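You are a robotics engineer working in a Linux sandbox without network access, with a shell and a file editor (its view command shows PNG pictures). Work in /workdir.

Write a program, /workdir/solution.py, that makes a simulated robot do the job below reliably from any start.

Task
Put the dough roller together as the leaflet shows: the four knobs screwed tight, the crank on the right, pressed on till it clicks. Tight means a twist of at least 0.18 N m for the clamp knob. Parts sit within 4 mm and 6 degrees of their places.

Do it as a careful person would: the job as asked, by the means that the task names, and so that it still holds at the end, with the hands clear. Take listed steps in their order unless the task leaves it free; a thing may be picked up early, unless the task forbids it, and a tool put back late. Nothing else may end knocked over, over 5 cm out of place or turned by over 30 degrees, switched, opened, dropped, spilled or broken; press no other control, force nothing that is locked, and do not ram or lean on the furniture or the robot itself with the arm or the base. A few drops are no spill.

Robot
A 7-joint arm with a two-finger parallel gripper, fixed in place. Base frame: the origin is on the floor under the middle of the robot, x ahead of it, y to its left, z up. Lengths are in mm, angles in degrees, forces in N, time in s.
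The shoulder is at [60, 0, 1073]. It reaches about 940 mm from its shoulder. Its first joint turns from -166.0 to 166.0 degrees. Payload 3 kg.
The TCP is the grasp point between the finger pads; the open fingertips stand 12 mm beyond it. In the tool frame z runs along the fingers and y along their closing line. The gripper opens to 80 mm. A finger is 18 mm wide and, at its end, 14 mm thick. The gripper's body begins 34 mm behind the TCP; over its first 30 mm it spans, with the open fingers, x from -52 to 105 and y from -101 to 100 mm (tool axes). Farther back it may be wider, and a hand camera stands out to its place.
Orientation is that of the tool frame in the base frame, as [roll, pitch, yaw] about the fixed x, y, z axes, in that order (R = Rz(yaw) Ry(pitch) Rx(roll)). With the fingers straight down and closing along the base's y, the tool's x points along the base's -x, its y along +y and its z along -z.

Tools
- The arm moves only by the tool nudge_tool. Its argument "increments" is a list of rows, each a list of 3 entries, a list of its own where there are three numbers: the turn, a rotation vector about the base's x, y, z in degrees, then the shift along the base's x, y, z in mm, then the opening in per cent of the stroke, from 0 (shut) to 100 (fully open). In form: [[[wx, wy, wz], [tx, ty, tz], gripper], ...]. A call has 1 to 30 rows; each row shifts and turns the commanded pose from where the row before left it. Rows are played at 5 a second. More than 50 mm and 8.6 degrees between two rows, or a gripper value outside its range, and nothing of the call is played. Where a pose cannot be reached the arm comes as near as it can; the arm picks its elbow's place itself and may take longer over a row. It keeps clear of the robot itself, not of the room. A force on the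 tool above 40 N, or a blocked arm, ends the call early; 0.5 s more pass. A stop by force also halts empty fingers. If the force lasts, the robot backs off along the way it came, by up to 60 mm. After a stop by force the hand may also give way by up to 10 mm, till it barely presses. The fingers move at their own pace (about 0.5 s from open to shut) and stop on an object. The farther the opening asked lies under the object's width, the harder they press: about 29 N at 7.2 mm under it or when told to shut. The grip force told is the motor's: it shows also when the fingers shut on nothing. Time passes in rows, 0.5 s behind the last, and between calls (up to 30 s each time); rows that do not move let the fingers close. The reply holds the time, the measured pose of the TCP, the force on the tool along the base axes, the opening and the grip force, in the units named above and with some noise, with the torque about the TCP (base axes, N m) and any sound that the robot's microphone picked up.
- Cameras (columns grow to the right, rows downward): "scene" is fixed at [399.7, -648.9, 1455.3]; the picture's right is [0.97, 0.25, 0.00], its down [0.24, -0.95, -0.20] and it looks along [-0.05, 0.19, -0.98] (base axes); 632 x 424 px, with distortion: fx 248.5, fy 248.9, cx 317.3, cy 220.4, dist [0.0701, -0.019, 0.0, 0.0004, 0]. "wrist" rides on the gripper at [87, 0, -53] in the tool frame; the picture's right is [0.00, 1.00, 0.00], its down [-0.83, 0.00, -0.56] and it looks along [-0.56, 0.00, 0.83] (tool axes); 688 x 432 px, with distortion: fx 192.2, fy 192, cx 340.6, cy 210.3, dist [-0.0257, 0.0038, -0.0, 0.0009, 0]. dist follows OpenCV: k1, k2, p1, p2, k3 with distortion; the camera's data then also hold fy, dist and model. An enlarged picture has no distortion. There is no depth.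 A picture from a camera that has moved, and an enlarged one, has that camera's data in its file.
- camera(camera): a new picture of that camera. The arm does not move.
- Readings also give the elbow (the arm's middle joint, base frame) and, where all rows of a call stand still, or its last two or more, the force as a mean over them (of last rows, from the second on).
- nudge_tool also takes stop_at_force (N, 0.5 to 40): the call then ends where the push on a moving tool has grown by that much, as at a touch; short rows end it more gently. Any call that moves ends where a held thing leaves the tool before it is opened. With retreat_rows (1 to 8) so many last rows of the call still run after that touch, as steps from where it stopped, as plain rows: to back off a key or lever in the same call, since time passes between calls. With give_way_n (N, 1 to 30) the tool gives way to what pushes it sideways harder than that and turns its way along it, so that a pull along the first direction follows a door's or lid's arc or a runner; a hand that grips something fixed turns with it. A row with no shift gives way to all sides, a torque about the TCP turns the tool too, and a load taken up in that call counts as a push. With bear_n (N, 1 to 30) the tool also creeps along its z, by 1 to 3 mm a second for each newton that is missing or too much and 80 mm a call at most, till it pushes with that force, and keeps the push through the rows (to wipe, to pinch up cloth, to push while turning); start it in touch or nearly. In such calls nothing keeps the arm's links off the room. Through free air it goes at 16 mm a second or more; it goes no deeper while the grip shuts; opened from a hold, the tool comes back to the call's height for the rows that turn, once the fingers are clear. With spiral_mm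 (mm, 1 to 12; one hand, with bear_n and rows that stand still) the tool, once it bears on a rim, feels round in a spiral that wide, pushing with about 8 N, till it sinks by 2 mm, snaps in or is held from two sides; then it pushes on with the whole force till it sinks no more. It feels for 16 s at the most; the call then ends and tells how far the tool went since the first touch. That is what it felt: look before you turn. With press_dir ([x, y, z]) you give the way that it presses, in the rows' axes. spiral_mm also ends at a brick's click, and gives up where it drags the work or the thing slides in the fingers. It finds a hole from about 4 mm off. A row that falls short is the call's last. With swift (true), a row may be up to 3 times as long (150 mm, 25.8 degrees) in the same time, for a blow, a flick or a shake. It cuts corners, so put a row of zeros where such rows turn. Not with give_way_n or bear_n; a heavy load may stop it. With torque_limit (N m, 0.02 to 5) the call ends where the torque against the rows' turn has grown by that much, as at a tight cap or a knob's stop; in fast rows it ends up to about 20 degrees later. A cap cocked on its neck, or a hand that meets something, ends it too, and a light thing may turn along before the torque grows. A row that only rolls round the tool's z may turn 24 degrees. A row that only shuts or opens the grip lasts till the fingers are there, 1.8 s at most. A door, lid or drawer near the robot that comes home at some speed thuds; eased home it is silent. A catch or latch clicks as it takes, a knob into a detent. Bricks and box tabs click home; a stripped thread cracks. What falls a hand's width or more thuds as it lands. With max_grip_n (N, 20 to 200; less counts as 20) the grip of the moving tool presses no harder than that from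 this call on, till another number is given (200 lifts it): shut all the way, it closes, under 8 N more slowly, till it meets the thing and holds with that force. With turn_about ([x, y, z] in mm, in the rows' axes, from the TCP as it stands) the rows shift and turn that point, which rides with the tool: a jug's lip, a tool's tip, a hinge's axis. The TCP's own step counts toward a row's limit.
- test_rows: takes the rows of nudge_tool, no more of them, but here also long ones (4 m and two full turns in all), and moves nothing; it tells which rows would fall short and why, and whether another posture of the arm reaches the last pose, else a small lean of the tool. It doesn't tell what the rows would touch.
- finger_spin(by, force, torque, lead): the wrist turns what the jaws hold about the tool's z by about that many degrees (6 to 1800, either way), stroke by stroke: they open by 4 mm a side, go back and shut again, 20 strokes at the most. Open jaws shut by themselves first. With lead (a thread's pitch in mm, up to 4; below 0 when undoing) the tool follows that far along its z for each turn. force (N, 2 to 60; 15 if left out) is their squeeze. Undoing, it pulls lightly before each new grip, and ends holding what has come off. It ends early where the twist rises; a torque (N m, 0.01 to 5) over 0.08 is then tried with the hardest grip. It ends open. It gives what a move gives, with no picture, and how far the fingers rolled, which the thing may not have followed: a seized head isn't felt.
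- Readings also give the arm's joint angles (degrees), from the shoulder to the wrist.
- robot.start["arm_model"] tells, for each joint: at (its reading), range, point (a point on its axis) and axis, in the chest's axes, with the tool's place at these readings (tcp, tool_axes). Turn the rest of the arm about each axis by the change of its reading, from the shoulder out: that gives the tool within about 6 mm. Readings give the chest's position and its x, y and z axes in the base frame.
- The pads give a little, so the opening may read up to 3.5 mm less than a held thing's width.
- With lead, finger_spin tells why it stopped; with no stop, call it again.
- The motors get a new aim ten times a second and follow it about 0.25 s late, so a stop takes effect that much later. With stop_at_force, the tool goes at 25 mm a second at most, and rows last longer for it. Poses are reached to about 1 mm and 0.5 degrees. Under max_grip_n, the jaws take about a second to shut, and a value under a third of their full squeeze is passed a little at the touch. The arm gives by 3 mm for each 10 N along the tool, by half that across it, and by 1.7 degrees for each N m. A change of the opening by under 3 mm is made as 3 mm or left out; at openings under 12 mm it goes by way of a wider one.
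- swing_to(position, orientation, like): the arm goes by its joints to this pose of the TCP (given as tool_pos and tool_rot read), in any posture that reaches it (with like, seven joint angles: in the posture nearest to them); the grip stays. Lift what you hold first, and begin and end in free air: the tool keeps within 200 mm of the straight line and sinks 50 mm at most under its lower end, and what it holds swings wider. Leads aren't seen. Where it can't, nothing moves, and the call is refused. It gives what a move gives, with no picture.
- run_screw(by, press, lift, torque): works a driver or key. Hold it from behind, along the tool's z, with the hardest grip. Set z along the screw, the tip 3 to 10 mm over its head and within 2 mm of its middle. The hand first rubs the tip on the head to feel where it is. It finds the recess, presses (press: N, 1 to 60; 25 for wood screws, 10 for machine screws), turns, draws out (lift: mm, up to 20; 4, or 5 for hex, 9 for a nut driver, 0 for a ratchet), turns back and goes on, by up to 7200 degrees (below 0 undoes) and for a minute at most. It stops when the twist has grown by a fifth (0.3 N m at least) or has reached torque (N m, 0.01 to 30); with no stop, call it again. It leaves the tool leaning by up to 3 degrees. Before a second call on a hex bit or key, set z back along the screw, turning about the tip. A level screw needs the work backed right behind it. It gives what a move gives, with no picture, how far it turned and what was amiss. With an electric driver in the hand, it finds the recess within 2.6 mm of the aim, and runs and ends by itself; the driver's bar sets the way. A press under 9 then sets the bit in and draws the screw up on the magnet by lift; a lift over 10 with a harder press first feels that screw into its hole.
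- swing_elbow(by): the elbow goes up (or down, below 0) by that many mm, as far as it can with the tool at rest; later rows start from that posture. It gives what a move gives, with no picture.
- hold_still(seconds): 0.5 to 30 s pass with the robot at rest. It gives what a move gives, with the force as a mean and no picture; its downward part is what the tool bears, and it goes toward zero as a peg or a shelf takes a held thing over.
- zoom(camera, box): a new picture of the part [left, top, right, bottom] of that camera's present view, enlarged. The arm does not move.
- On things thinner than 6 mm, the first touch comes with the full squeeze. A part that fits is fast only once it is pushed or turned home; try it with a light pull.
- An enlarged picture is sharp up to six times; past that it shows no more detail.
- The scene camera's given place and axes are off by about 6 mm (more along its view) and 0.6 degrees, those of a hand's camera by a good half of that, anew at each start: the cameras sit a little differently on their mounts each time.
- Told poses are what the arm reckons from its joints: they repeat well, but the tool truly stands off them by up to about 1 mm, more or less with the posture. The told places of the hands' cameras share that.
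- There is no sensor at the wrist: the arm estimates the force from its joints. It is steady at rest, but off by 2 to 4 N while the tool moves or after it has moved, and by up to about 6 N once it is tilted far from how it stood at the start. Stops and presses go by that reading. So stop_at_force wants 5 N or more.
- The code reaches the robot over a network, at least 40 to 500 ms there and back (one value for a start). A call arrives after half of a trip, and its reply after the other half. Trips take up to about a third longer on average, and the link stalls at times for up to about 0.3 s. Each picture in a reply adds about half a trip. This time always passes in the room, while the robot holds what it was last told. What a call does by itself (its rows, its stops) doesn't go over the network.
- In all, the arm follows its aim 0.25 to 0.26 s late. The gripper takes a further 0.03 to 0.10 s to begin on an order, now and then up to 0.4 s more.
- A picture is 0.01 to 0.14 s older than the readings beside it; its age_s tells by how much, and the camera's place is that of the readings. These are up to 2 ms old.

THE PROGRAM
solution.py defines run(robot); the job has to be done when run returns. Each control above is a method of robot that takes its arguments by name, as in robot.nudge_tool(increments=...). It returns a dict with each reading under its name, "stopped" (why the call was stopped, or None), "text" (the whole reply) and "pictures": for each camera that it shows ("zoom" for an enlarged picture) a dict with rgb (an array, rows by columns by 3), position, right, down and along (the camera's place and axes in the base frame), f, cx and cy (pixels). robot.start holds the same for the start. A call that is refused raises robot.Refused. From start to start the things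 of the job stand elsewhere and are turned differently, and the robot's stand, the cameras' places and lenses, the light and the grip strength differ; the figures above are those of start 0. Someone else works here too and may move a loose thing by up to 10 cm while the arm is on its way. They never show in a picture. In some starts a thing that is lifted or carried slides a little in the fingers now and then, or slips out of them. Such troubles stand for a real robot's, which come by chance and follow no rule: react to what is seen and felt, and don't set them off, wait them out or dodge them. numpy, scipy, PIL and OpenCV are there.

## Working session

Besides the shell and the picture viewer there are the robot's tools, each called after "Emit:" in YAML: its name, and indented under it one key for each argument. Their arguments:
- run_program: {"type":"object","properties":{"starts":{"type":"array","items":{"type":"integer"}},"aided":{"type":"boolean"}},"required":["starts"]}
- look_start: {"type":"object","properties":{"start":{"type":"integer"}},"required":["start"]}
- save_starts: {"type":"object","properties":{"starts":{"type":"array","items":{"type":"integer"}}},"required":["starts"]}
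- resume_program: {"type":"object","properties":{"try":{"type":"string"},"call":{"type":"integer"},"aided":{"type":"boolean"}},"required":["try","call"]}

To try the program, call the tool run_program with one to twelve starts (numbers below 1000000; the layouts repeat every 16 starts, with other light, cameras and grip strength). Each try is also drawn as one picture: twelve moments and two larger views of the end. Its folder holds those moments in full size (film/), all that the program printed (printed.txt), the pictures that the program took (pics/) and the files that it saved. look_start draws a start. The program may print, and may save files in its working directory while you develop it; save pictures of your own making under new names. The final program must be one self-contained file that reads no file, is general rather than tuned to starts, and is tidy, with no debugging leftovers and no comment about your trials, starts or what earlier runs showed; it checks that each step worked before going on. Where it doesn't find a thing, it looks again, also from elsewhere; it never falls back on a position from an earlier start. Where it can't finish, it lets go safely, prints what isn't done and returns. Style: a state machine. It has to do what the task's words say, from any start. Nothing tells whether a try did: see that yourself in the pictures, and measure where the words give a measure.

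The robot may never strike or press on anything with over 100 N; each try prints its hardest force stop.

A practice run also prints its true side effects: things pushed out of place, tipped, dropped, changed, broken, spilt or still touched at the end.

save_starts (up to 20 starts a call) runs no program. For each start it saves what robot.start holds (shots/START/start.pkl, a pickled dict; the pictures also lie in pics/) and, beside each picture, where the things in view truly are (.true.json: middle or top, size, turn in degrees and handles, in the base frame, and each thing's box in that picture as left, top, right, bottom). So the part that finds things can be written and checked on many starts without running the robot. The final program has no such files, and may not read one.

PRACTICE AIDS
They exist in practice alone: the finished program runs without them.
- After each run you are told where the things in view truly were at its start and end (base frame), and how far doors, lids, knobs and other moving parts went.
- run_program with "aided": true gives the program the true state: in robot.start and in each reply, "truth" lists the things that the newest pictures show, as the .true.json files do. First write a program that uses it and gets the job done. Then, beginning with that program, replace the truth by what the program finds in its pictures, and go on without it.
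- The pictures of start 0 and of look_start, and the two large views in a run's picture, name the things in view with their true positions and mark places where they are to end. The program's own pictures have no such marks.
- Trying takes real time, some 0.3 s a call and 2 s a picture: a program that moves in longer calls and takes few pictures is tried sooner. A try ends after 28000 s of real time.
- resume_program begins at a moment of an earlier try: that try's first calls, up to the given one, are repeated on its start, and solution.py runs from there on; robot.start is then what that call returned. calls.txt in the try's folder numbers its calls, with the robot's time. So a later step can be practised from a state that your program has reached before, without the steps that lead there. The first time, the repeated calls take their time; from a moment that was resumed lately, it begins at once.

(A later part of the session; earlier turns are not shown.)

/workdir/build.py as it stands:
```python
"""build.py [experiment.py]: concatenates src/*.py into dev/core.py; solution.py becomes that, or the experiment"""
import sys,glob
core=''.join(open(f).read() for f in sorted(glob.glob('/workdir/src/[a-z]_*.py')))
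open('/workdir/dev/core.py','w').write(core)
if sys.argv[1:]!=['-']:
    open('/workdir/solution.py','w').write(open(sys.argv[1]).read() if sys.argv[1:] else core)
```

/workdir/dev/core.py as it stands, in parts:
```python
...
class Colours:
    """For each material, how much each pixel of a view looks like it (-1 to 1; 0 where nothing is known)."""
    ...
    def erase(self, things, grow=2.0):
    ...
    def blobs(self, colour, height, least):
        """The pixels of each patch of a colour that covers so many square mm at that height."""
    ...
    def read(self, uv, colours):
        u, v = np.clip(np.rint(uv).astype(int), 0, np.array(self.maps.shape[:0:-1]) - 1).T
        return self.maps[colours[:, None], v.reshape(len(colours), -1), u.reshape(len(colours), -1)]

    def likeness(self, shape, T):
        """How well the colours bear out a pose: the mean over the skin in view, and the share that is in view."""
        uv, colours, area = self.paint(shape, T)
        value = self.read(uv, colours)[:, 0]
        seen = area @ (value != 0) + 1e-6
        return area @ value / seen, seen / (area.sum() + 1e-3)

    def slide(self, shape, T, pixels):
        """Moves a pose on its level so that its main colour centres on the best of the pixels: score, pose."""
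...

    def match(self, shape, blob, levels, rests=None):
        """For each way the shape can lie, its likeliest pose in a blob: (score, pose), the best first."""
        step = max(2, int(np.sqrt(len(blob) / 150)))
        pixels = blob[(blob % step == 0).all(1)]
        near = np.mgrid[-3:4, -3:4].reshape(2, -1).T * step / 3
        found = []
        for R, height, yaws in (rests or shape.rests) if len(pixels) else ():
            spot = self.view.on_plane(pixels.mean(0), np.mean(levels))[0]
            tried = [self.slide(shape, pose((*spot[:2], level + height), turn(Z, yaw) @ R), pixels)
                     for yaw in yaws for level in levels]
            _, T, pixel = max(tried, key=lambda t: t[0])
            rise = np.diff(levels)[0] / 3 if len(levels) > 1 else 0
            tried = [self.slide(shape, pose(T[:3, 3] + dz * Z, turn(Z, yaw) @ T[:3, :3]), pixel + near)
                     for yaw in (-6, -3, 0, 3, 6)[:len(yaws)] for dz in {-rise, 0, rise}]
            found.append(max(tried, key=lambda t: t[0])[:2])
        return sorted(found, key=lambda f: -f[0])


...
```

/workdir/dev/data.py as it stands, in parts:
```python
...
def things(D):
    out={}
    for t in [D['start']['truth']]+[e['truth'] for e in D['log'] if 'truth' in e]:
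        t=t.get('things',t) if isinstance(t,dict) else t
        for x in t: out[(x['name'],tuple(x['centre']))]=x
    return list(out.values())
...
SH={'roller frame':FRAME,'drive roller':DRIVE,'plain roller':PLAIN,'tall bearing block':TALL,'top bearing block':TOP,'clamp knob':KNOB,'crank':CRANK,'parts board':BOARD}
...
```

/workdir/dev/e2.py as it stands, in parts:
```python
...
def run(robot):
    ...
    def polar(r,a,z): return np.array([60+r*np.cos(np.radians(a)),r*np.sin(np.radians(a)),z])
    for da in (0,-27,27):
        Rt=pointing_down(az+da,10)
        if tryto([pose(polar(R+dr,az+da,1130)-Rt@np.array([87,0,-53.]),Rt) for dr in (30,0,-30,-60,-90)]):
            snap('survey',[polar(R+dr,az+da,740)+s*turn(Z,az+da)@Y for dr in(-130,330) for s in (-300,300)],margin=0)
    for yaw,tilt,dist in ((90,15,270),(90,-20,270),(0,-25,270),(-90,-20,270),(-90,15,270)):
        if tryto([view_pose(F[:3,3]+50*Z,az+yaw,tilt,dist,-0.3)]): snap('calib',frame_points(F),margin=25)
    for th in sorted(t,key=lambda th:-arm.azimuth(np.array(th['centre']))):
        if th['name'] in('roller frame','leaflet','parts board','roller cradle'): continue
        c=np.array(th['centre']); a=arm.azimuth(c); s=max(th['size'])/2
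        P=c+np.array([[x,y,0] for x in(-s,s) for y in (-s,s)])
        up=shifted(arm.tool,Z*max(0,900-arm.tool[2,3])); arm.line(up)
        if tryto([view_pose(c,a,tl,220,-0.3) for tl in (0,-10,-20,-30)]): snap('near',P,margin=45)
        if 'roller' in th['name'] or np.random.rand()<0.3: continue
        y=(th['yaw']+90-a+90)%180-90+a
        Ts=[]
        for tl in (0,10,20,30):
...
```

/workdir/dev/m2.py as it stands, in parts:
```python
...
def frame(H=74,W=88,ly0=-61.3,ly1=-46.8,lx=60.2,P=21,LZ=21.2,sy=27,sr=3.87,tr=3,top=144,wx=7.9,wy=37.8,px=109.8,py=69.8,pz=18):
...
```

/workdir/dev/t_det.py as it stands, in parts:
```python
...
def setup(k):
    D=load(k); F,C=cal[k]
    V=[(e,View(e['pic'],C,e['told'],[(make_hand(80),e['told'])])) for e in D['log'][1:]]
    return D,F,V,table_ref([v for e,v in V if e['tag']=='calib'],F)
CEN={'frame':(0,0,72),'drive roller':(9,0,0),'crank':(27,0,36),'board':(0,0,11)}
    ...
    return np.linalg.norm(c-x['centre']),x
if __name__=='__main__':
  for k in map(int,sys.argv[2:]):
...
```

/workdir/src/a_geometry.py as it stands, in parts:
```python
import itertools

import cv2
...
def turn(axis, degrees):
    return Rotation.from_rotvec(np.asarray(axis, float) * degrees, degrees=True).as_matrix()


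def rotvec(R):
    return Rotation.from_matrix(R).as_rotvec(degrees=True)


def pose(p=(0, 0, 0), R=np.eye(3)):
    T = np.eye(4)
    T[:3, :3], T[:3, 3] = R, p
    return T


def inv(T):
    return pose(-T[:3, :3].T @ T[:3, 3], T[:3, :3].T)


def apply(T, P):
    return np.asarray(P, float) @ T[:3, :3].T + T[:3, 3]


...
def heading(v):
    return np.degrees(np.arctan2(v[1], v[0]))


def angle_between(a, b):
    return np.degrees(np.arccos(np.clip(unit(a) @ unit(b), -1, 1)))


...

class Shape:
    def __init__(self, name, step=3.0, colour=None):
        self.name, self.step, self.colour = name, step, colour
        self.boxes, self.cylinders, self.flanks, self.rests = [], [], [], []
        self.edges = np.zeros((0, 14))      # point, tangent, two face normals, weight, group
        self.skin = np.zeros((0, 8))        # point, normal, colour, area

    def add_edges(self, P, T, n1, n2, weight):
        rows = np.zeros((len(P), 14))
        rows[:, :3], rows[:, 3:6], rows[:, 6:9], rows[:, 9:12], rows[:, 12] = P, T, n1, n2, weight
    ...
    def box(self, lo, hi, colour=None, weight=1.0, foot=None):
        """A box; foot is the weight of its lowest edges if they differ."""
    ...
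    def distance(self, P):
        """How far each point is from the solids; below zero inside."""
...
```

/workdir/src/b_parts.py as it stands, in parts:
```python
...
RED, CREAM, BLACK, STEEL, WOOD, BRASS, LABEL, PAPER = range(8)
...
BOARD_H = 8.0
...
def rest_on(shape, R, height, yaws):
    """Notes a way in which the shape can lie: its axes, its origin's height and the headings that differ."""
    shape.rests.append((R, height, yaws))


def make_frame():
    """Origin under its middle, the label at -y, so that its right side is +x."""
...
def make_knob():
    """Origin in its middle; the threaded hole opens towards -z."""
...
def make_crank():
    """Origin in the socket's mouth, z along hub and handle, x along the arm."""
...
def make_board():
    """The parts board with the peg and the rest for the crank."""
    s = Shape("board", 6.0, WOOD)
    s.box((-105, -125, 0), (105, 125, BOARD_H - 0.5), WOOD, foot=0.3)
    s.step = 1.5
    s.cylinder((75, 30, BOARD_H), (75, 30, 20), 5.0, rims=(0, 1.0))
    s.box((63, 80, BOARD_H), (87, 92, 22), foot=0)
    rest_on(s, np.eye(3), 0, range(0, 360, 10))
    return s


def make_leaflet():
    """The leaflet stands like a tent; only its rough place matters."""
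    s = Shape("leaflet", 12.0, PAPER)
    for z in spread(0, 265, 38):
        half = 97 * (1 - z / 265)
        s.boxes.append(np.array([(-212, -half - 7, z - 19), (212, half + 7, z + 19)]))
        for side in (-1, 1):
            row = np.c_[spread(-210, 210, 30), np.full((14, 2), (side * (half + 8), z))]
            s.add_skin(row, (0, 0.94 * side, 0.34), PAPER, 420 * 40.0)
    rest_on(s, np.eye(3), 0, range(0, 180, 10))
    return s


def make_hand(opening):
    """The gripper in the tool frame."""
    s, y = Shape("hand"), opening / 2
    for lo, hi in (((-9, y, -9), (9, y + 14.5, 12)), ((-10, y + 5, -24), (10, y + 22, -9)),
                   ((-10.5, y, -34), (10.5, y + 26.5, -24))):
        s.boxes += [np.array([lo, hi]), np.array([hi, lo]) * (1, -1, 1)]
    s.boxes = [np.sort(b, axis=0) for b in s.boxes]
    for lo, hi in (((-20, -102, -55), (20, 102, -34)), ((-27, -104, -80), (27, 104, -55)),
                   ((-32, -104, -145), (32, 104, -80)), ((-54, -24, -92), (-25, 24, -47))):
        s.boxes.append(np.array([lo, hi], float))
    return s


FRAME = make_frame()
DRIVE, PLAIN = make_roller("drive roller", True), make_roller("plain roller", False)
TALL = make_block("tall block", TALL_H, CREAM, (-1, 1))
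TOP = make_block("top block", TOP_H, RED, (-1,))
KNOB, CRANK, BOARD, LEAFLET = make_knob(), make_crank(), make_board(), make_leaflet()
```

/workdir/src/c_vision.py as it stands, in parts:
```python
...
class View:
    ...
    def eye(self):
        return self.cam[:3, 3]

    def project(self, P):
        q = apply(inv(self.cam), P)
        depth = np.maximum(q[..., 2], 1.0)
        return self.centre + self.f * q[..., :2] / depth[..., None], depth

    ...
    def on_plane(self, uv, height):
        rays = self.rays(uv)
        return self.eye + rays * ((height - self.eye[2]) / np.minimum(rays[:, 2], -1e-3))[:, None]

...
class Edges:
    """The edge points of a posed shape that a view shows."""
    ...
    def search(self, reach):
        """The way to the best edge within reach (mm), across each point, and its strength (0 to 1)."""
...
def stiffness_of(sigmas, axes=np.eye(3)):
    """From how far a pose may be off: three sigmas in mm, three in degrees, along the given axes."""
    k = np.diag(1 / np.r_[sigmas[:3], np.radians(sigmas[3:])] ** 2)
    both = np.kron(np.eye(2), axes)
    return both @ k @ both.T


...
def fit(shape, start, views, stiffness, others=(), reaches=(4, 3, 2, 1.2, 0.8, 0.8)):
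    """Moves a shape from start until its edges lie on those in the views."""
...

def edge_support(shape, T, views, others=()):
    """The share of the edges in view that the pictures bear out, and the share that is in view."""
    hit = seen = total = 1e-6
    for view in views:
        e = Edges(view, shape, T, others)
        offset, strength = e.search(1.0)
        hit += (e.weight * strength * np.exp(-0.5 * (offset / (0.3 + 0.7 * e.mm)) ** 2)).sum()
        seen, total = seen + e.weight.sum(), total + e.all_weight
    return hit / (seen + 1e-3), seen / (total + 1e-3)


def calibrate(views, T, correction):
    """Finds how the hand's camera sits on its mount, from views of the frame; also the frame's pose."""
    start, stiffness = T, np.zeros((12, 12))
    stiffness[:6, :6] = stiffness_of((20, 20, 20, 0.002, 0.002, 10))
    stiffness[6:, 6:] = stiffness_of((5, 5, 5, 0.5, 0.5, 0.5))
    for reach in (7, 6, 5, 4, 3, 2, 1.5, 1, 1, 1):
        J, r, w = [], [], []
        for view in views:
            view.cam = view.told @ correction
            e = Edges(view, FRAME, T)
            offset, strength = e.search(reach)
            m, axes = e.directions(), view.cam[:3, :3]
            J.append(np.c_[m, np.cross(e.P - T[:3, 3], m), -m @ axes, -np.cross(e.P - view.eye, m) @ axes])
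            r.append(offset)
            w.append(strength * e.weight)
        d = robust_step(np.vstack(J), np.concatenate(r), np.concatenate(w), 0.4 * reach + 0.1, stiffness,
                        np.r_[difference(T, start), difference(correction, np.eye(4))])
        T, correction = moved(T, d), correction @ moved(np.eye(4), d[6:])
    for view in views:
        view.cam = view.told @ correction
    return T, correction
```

```bash
cd /workdir && python3 - <<'E'
s=open('src/a_geometry.py').read()
s=s.replace("import itertools\n","import functools\nimport itertools\nfrom collections import namedtuple\n")
s=s.replace("""class Shape:
""","""Thing = namedtuple("Thing", "shape pose")


class Shape:
""")
open('src/a_geometry.py','w').write(s)

s=open('src/b_parts.py').read()
s=s.replace('''def make_leaflet():''','''def make_cradle():
    s = Shape("cradle", 6.0, WOOD)
    s.box((-80, -125, 0), (80, 125, BOARD_H - 0.5), WOOD, foot=0.3)
    rest_on(s, np.eye(3), 0, range(0, 180, 10))
    return s


def make_leaflet():''')
a=s.index('def make_hand'); b=s.index('FRAME = make_frame()')
s=s[:a]+'''@functools.lru_cache(None)
def make_hand(opening, whole=False):
    """The gripper in the tool frame; whole adds the camera and the arm's last link."""
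    s, y = Shape("hand"), opening / 2
    for lo, hi in (((-9, y, -9), (9, y + 14.5, 12)), ((-10, y + 5, -24), (10, y + 22, -9)),
                   ((-10.5, y, -34), (10.5, y + 26.5, -24))):
        s.boxes += [np.array([lo, hi]), np.array([hi, lo]) * (1, -1, 1)]
    s.boxes += [((-20, -102, -55), (20, 102, -34)), ((-27, -104, -80), (27, 104, -55)),
                ((-32, -104, -145), (32, 104, -80)), ((-54, -24, -92), (-25, 24, -47))]
    if whole:
        s.boxes += [((68, -14, -85), (108, 14, -45)), ((20, -14, -105), (85, 14, -60)),
                    ((-48, -48, -260), (48, 48, -105))]
    s.boxes = [np.sort(np.array(b, float), axis=0) for b in s.boxes]
    return s


'''+s[b:]
s=s.replace("KNOB, CRANK, BOARD, LEAFLET = make_knob(), make_crank(), make_board(), make_leaflet()","""KNOB, CRANK = make_knob(), make_crank()
BOARD, CRADLE, LEAFLET = make_board(), make_cradle(), make_leaflet()
KIT = {DRIVE: 1, PLAIN: 1, TALL: 2, TOP: 2, KNOB: 4, CRANK: 1}""")
open('src/b_parts.py','w').write(s)

s=open('src/c_vision.py').read()
a=s.index('def edge_support'); b=s.index('def calibrate')
s=s[:a]+'''Support = namedtuple("Support", "share merit views")


def edge_support(shape, T, views, others=(), least=0.4):
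    """How well the views that show enough of a shape bear out its edges, and how many views these are."""
    hit, seen, count = 0.0, 1e-6, 0
    for view in views:
        e = Edges(view, shape, T, others)
        if e.weight.sum() > least * e.all_weight:
            offset, strength = e.search(1.0)
            hit += (e.weight * strength * np.exp(-0.5 * (offset / (0.3 + 0.7 * e.mm)) ** 2)).sum()
            seen, count = seen + e.weight.sum(), count + 1
    return Support(hit / seen, (hit - 0.45 * seen) * shape.step, count)


'''+s[b:]
open('src/c_vision.py','w').write(s)

s=open('src/d_search.py').read()
a=s.index('    def match(')
s=s[:a]+'''    def match(self, shape, blob, levels):
        """The likely poses of a shape in a blob, up to two for each way in which it can lie; the best first."""
        step = max(2, int(np.sqrt(len(blob) / 150)))
        pixels = blob[(blob % step == 0).all(1)]
        if not len(pixels):
            return []
        near = np.mgrid[-3:4, -3:4].reshape(2, -1).T * step / 3
        spot = self.view.on_plane(pixels.mean(0), np.mean(levels))[0]
        rise = (levels[1] - levels[0]) / 3 if len(levels) > 1 else 0
        rough = []
        for R, height, yaws in shape.rests:
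            tried = sorted((self.slide(shape, pose((*spot[:2], level + height), turn(Z, yaw) @ R), pixels)
                            for yaw in yaws for level in levels), key=lambda t: -t[0])
            other = [t for t in tried if np.linalg.norm(rotvec(t[1][:3, :3] @ tried[0][1][:3, :3].T)) > 70]
            rough += [(*t, len(yaws)) for t in tried[:1] + other[:1 if max(yaws) > 180 else 0]]
        enough = max(1e-6, 0.45 * max(t[0] for t in rough))
        found = [max((self.slide(shape, pose(T[:3, 3] + dz * Z, turn(Z, yaw) @ T[:3, :3]), pixel + near)
                      for yaw in (0, -3, 3, -6, 6)[:count] for dz in {-rise, 0, rise}), key=lambda t: t[0])
                 for score, T, pixel, count in rough if score > enough]
        return [t[:2] for t in sorted(found, key=lambda t: -t[0])]
'''
open('src/d_search.py','w').write(s)
E
cat > src/f_scene.py <<'E'


# --------------------------------------------------------------------------
# What is known about the table
# --------------------------------------------------------------------------

def middle(thing):
    return apply(thing.pose, (thing.shape.skin[:, :3].min(0) + thing.shape.skin[:, :3].max(0)) / 2)


def corners(thing):
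    skin = thing.shape.skin[:, :3]
    return apply(thing.pose, list(itertools.product(*zip(skin.min(0), skin.max(0)))))


def gap(a, b):
    """The distance between two things; below zero if they overlap."""
    return b.shape.distance(apply(inv(b.pose) @ a.pose, a.shape.skin[:, :3])).min()


class Scene:
    def __init__(self, frame, table_colour):
        self.frame, self.table_colour = frame, table_colour
        self.level = frame[2, 3]
        self.fitted = []        # parts on the frame, in the frame's axes
        self.loose = []         # parts that lie about
        self.around = []        # board, cradle and leaflet

    def machine(self):
        return [Thing(FRAME, self.frame)] + [Thing(shape, self.frame @ T) for shape, T in self.fitted]

    def everything(self, but=None):
        return [t for t in self.machine() + self.loose + self.around if t is not but]

    def missing(self, shape):
        return KIT[shape] - sum(t.shape is shape for t in self.loose + self.fitted)

    def survey(self, views):
        """Finds the board, the cradle and the leaflet."""
        colours = [Colours(view, self.table_colour, self.machine() + self.loose) for view in views]
        for shape, least in ((BOARD, 12000), (CRADLE, 4000), (LEAFLET, 15000)):
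            guesses = [(score * (c.view.project(T[:3, 3])[1] / c.view.f) ** 2, Thing(shape, T)) for c in colours
                       for blob in c.blobs(shape.colour, self.level, least)
                       for score, T in c.match(shape, blob, [self.level])]
            guesses = [t for _, t in sorted(guesses, key=lambda g: -g[0])
                       if all(np.linalg.norm(t.pose[:2, 3] - o.pose[:2, 3]) > 150
                              for o in self.around + self.machine())][:6]
            if shape is not LEAFLET:
                others = self.machine() + self.loose
                guesses = [Thing(shape, fit(shape, t.pose, views, stiffness_of((9, 9, 0.1, 0.01, 0.01, 5)), others,
                                            (10, 8, 6, 4, 3, 2, 1))) for t in guesses]
                guesses.sort(key=lambda t: -edge_support(*t, views, others).merit)
            self.around += guesses[:1]

    def appraise(self, shape, T, views, others):
        T = fit(shape, T, views, stiffness_of((5, 5, 4, 6, 6, 8)), others)
        return Thing(shape, T), edge_support(shape, T, views, others)

    def detect(self, views, shapes, known, wanted=lambda p: True):
        """The parts of these shapes that the views show, apart from the known ones."""
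        found, counts = [], dict(shapes)
        for view in views:
            colours = Colours(view, self.table_colour, known + found)
            for _ in range(3):
                guesses = []
                for shape in (s for s in counts if counts[s] > 0):
                    least = 1200 if shape in (DRIVE, PLAIN) else 90
                    for blob in colours.blobs(shape.colour, self.level + 20, least):
                        if len(blob) < 0.3 * view.rgb[..., 0].size and wanted(view.on_plane(blob.mean(0), self.level + 20)[0]):
                            guesses += [self.appraise(shape, T, views, known + found)
                                        for _, T in colours.match(shape, blob, [self.level + 5])
                                        if min(colours.likeness(shape, T) - np.array((0.15, 0.4))) > 0]
                before = len(found)
                for thing, support in sorted(guesses, key=lambda g: -g[1].merit):
                    if (support.share > 0.52 and support.views >= min(2, len(views)) and counts[thing.shape] > 0
                            and all(gap(thing, other) > -3 and gap(other, thing) > -3 for other in known + found)):
                        found.append(thing)
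                        counts[thing.shape] -= 1
                        LOG.append((thing, support))
                if len(found) == before:
                    break
                colours.erase(found[before:])
        return found
LOG = []
E
python3 build.py -
cat > dev/t_surv.py <<'E'
from t_det import *
import core
def report(D,found,log):
    T=things(D); out=[]
    for th,sup in log:
        c=apply(th.pose,CEN.get(th.shape.name,(0,0,0)))
        L=[x for x in T if SH.get(x['name']) is th.shape]
        x=min(L,key=lambda x:np.linalg.norm(c-x['centre'])); d=np.linalg.norm(c-x['centre'])
        tilt=angle_between(th.pose[:3,2],Z) if th.shape not in(DRIVE,PLAIN) else 90
        bad=d>3 or abs(tilt-x['tilt'])>6
        out.append(('%s:%.2f'%(th.shape.name[:2],sup.share))+(' !!(d%.0f t%.0f/%d n%d)'%(d,tilt,x['tilt'],sup.views) if bad else ''))
    return ' '.join(out)
if __name__=='__main__':
  ims=[]
  for k in (map(int,sys.argv[1:]) if sys.argv[1:] else range(16,32)):
    D,F,V,ref=setup(k); sc=Scene(F,ref); views=[v for e,v in V if e['tag']=='survey']; t0=time.time(); core.LOG.clear()
    sc.loose=sc.detect(views,KIT,sc.machine()); t1=time.time()
    sc.survey(views)
    T={x['name']:x for x in things(D)}; ar=[]
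    for th in sc.around:
        x=T.get({'board':'parts board','cradle':'roller cradle'}.get(th.shape.name,th.shape.name))
        ar.append('%s %.0f/%.0f'%(th.shape.name[:2],np.linalg.norm(th.pose[:2,3]-x['centre'][:2]),(heading(th.pose[:3,0])-x['yaw']+180)%360-180) if x else '?')
    print(k,'%.0f+%.0fs'%(t1-t0,time.time()-t1),report(D,sc.loose,core.LOG),'MISSING',[s.name for s in KIT if sc.missing(s)],ar,flush=True)
E
(python3 dev/t_surv.py 16 17 18 19 20 21 22 23 > /tmp/a.txt 2>&1 & python3 dev/t_surv.py 24 25 26 27 28 29 30 31 > /tmp/b.txt 2>&1; wait); cat /tmp/a.txt /tmp/b.txt
```

```text
16 9+1s dr:0.73 pl:0.71 !!(d79 t90/90 n2) ta:0.82 to:0.89 ta:0.84 to:0.80 kn:0.76 kn:0.76 kn:0.54 !!(d2 t178/0 n2) MISSING ['knob', 'crank'] ['bo 1/-180', 'cr 18/176', 'le 828/-151']
17 8+1s dr:0.73 ta:0.87 pl:0.70 !!(d80 t90/90 n2) to:0.83 to:0.84 ta:0.73 kn:0.79 kn:0.79 kn:0.73 kn:0.53 !!(d2 t180/0 n2) cr:0.53 !!(d6 t92/106 n2) MISSING [] ['bo 1/-0', 'cr 100/-5', 'le 272/128']
18 13+2s dr:0.76 pl:0.74 !!(d79 t90/90 n2) to:0.94 to:0.86 !!(d1 t180/0 n2) kn:0.85 kn:0.56 !!(d2 t179/0 n2) ta:0.92 ta:0.92 MISSING ['knob', 'crank'] ['bo 1/-0', 'cr 64/91', 'le 580/55']
19 8+2s dr:0.79 pl:0.78 !!(d81 t90/90 n2) ta:0.88 ta:0.90 to:0.91 to:0.91 kn:0.72 MISSING ['knob', 'crank'] ['bo 1/-0', 'cr 1/-180', 'le 591/-156']
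20 9+2s dr:0.81 ta:0.94 ta:0.95 pl:0.77 !!(d80 t90/90 n2) to:0.96 to:0.88 kn:0.82 kn:0.78 kn:0.52 !!(d4 t179/0 n2) cr:0.58 !!(d4 t92/103 n2) MISSING ['knob'] ['bo 1/0', 'cr 1/180', 'le 650/51']
21 16+1s dr:0.77 ta:0.91 pl:0.75 !!(d79 t90/90 n2) to:0.92 to:0.85 !!(d1 t179/0 n2) ta:0.81 MISSING ['knob', 'crank'] ['bo 1/0', 'cr 2/-179', 'le 278/-110']
22 12+2s dr:0.75 pl:0.72 !!(d79 t90/90 n2) to:0.87 ta:0.85 to:0.89 kn:0.83 MISSING ['tall block', 'knob', 'crank'] ['bo 2/-0', 'cr 63/-90', 'le 517/-113']
23 9+1s dr:0.69 to:0.92 ta:0.83 pl:0.66 !!(d81 t90/90 n2) to:0.85 !!(d1 t178/0 n2) ta:0.72 kn:0.77 MISSING ['knob', 'crank'] ['bo 0/-0', 'cr 63/-90', 'le 655/-94']
Traceback (most recent call last):
  File "/workdir/dev/t_surv.py", line 18, in <module>
    sc.survey(views)
    ~~~~~~~~~^^^^^^^
  File "/workdir/dev/core.py", line 830, in survey
    for score, T in c.match(shape, blob, [self.level])]
                    ~~~~~~~^^^^^^^^^^^^^^^^^^^^^^^^^^^
  File "/workdir/dev/core.py", line 649, in match
    tried = sorted((self.slide(shape, pose((*spot[:2], level + height), turn(Z, yaw) @ R), pixels)
  File "/workdir/dev/core.py", line 649, in <genexpr>
    tried = sorted((self.slide(shape, pose((*spot[:2], level + height), turn(Z, yaw) @ R), pixels)
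                    ~~~~~~~~~~^^^^^^^^^^^^^^^^^^^^^^^^^^^^^^^^^^^^^^^^^^^^^^^^^^^^^^^^^^^^^^^^^^^^
  File "/workdir/dev/core.py", line 631, in slide
    uv, colours, area, middle = key(T)
                                ~~~^^^
  File "/workdir/dev/core.py", line 624, in key
    return uv, colours, area, np.average(uv, axis=0, weights=area * (colours == shape.colour) + 1e-9)
                              ~~~~~~~~~~^^^^^^^^^^^^^^^^^^^^^^^^^^^^^^^^^^^^^^^^^^^^^^^^^^^^^^^^^^^^^
ZeroDivisionError: Weights sum to zero, can't be normalized
```

```bash
cd /workdir && python3 - <<'E'
s=open('src/f_scene.py').read()
s=s.replace('''def gap(a, b):
    """The distance between two things; below zero if they overlap."""
    return b.shape.distance(apply(inv(b.pose) @ a.pose, a.shape.skin[:, :3])).min()
''','''def overlap(a, b, depth=4.0):
    """Whether one of two things reaches that deep into the other."""
    def inside(a, b):
        P = a.shape.skin[:, :3] - depth * a.shape.skin[:, 3:6]
        return b.shape.distance(apply(inv(b.pose) @ a.pose, P)).min() < 0
    return inside(a, b) or inside(b, a)
''')
s=s.replace("""all(gap(thing, other) > -3 and gap(other, thing) > -3 for other in known + found)""","""not any(overlap(thing, other) for other in known + found)""")
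s=s.replace("support.share > 0.52 and support.views >= min(2, len(views))","support.share > (0.52 if support.views > 1 else 0.66)")
open('src/f_scene.py','w').write(s)
s=open('src/d_search.py').read()
s=s.replace("""            return uv, colours, area, np.average(uv, axis=0, weights=area * (colours == shape.colour) + 1e-9)""",
"""            main = area * (colours == shape.colour)
            return uv, colours, area, main @ uv / (main.sum() + 1e-9)""")
open('src/d_search.py','w').write(s)
E
python3 build.py -; cat > dev/par.sh <<'E'
#!/bin/bash
# par.sh script [args]: runs it on starts 16..31 in two halves
s=$1; shift
(python3 $s "$@" 16 17 18 19 20 21 22 23 > /tmp/a.txt 2>&1 & python3 $s "$@" 24 25 26 27 28 29 30 31 > /tmp/b.txt 2>&1; wait); cat /tmp/a.txt /tmp/b.txt
E
chmod +x dev/par.sh; export OMP_NUM_THREADS=1; dev/par.sh dev/t_surv.py
```

```text
16 11+1s dr:0.73 ta:0.82 to:0.89 ta:0.84 to:0.80 kn:0.76 kn:0.76 kn:0.79 kn:0.72 !!(d3 t1/0 n1) pl:0.71 !!(d4 t90/90 n1) MISSING ['crank'] ['bo 1/-0', 'cr 18/176', 'le 828/-151']
17 9+1s dr:0.73 ta:0.87 to:0.83 to:0.84 ta:0.73 kn:0.79 kn:0.79 kn:0.73 cr:0.53 !!(d6 t92/106 n2) kn:0.81 !!(d3 t1/0 n1) pl:0.83 MISSING [] ['bo 1/-0', 'cr 102/-2', 'le 272/128']
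18 10+2s dr:0.76 to:0.94 to:0.87 pl:0.66 !!(d4 t90/90 n2) kn:0.85 ta:0.92 ta:0.92 cr:0.81 kn:0.81 !!(d6 t1/0 n1) kn:0.81 !!(d4 t0/0 n1) kn:0.72 !!(d3 t1/0 n1) MISSING [] ['bo 1/-0', 'cr 1/-179', 'le 636/-158']
19 8+2s dr:0.79 ta:0.88 ta:0.90 to:0.91 to:0.91 kn:0.72 cr:0.72 kn:0.85 !!(d3 t0/0 n1) kn:0.81 !!(d3 t0/0 n1) kn:0.74 pl:0.81 MISSING [] ['bo 1/-0', 'cr 7/-176', 'le 605/-153']
20 8+1s dr:0.81 ta:0.94 ta:0.95 to:0.96 to:0.88 kn:0.82 kn:0.78 kn:0.84 cr:0.58 !!(d4 t92/103 n2) kn:0.82 pl:0.77 MISSING [] ['bo 1/0', 'cr 1/180', 'le 650/51']
21 13+2s dr:0.77 ta:0.91 to:0.92 to:0.78 ta:0.81 cr:0.76 kn:0.86 !!(d3 t0/0 n1) kn:0.82 kn:0.80 kn:0.71 !!(d3 t2/0 n1) MISSING ['plain roller'] ['bo 1/0', 'cr 2/-179', 'le 278/-110']
22 10+2s dr:0.75 to:0.87 ta:0.85 pl:0.71 to:0.89 kn:0.83 ta:0.96 cr:0.82 kn:0.84 kn:0.82 !!(d3 t0/0 n1) kn:0.72 MISSING [] ['bo 2/-0', 'cr 63/-90', 'le 517/-113']
23 10+2s dr:0.69 to:0.92 ta:0.83 ta:0.72 to:0.67 !!(d6 t0/0 n2) kn:0.77 kn:0.72 !!(d3 t0/0 n1) kn:0.80 !!(d5 t0/0 n1) kn:0.78 pl:0.53 !!(d4 t90/90 n2) MISSING ['crank'] ['bo 0/-0', 'cr 4/-178', 'le 655/-94']
24 10+2s dr:0.76 ta:0.86 to:0.88 ta:0.79 to:0.76 kn:0.81 kn:0.82 !!(d3 t0/0 n1) kn:0.81 !!(d4 t1/0 n1) kn:0.69 MISSING ['plain roller', 'crank'] ['bo 1/0', 'cr 1/180', 'le 511/51']
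25 8+2s dr:0.71 ta:0.86 to:0.87 ta:0.87 to:0.89 cr:0.69 kn:0.82 kn:0.78 kn:0.78 kn:0.83 !!(d3 t1/0 n1) MISSING ['plain roller'] ['bo 1/-0', 'cr 64/-90']
26 12+2s dr:0.66 ta:0.86 ta:0.87 to:0.84 pl:0.63 !!(d4 t90/90 n2) kn:0.70 to:0.85 !!(d3 t2/0 n1) cr:0.76 kn:0.77 !!(d4 t1/0 n1) kn:0.77 !!(d6 t1/0 n1) kn:0.74 !!(d3 t0/0 n1) MISSING [] ['bo 2/-0', 'cr 1/-180', 'le 518/152']
27 8+2s dr:0.69 ta:0.92 ta:0.92 to:0.87 to:0.92 pl:0.67 kn:0.70 cr:0.78 kn:0.79 !!(d6 t0/0 n1) kn:0.78 kn:0.73 MISSING [] ['bo 631/16', 'cr 580/164', 'le 456/84']
28 10+1s dr:0.67 to:0.90 pl:0.63 ta:0.74 kn:0.75 ta:0.89 to:0.83 !!(d3 t1/0 n1) kn:0.76 !!(d5 t0/0 n1) kn:0.73 !!(d3 t1/0 n1) kn:0.68 !!(d3 t1/0 n1) MISSING ['crank'] ['bo 1/0', 'cr 57/180', 'le 665/70']
29 16+1s to:0.85 dr:0.56 !!(d18 t90/90 n2) ta:0.58 kn:0.61 !!(d5 t1/0 n2) ta:0.72 to:0.79 kn:0.80 kn:0.80 pl:0.56 MISSING ['knob', 'crank'] ['bo 1/-0', 'cr 31/-0', 'le 328/123']
30 10+1s dr:0.73 pl:0.79 ta:0.93 to:0.87 to:0.82 ta:0.96 cr:0.82 kn:0.82 !!(d4 t1/0 n1) kn:0.80 !!(d4 t0/0 n1) kn:0.81 !!(d3 t0/0 n1) kn:0.77 !!(d6 t3/0 n1) MISSING [] ['bo 0/-0', 'cr 14/-180']
31 8+2s dr:0.69 ta:0.89 to:0.91 pl:0.71 to:0.87 ta:0.68 cr:0.72 !!(d4 t95/100 n1) kn:0.82 kn:0.80 kn:0.80 kn:0.77 MISSING [] ['bo 1/-0', 'cr 1/-180']
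```

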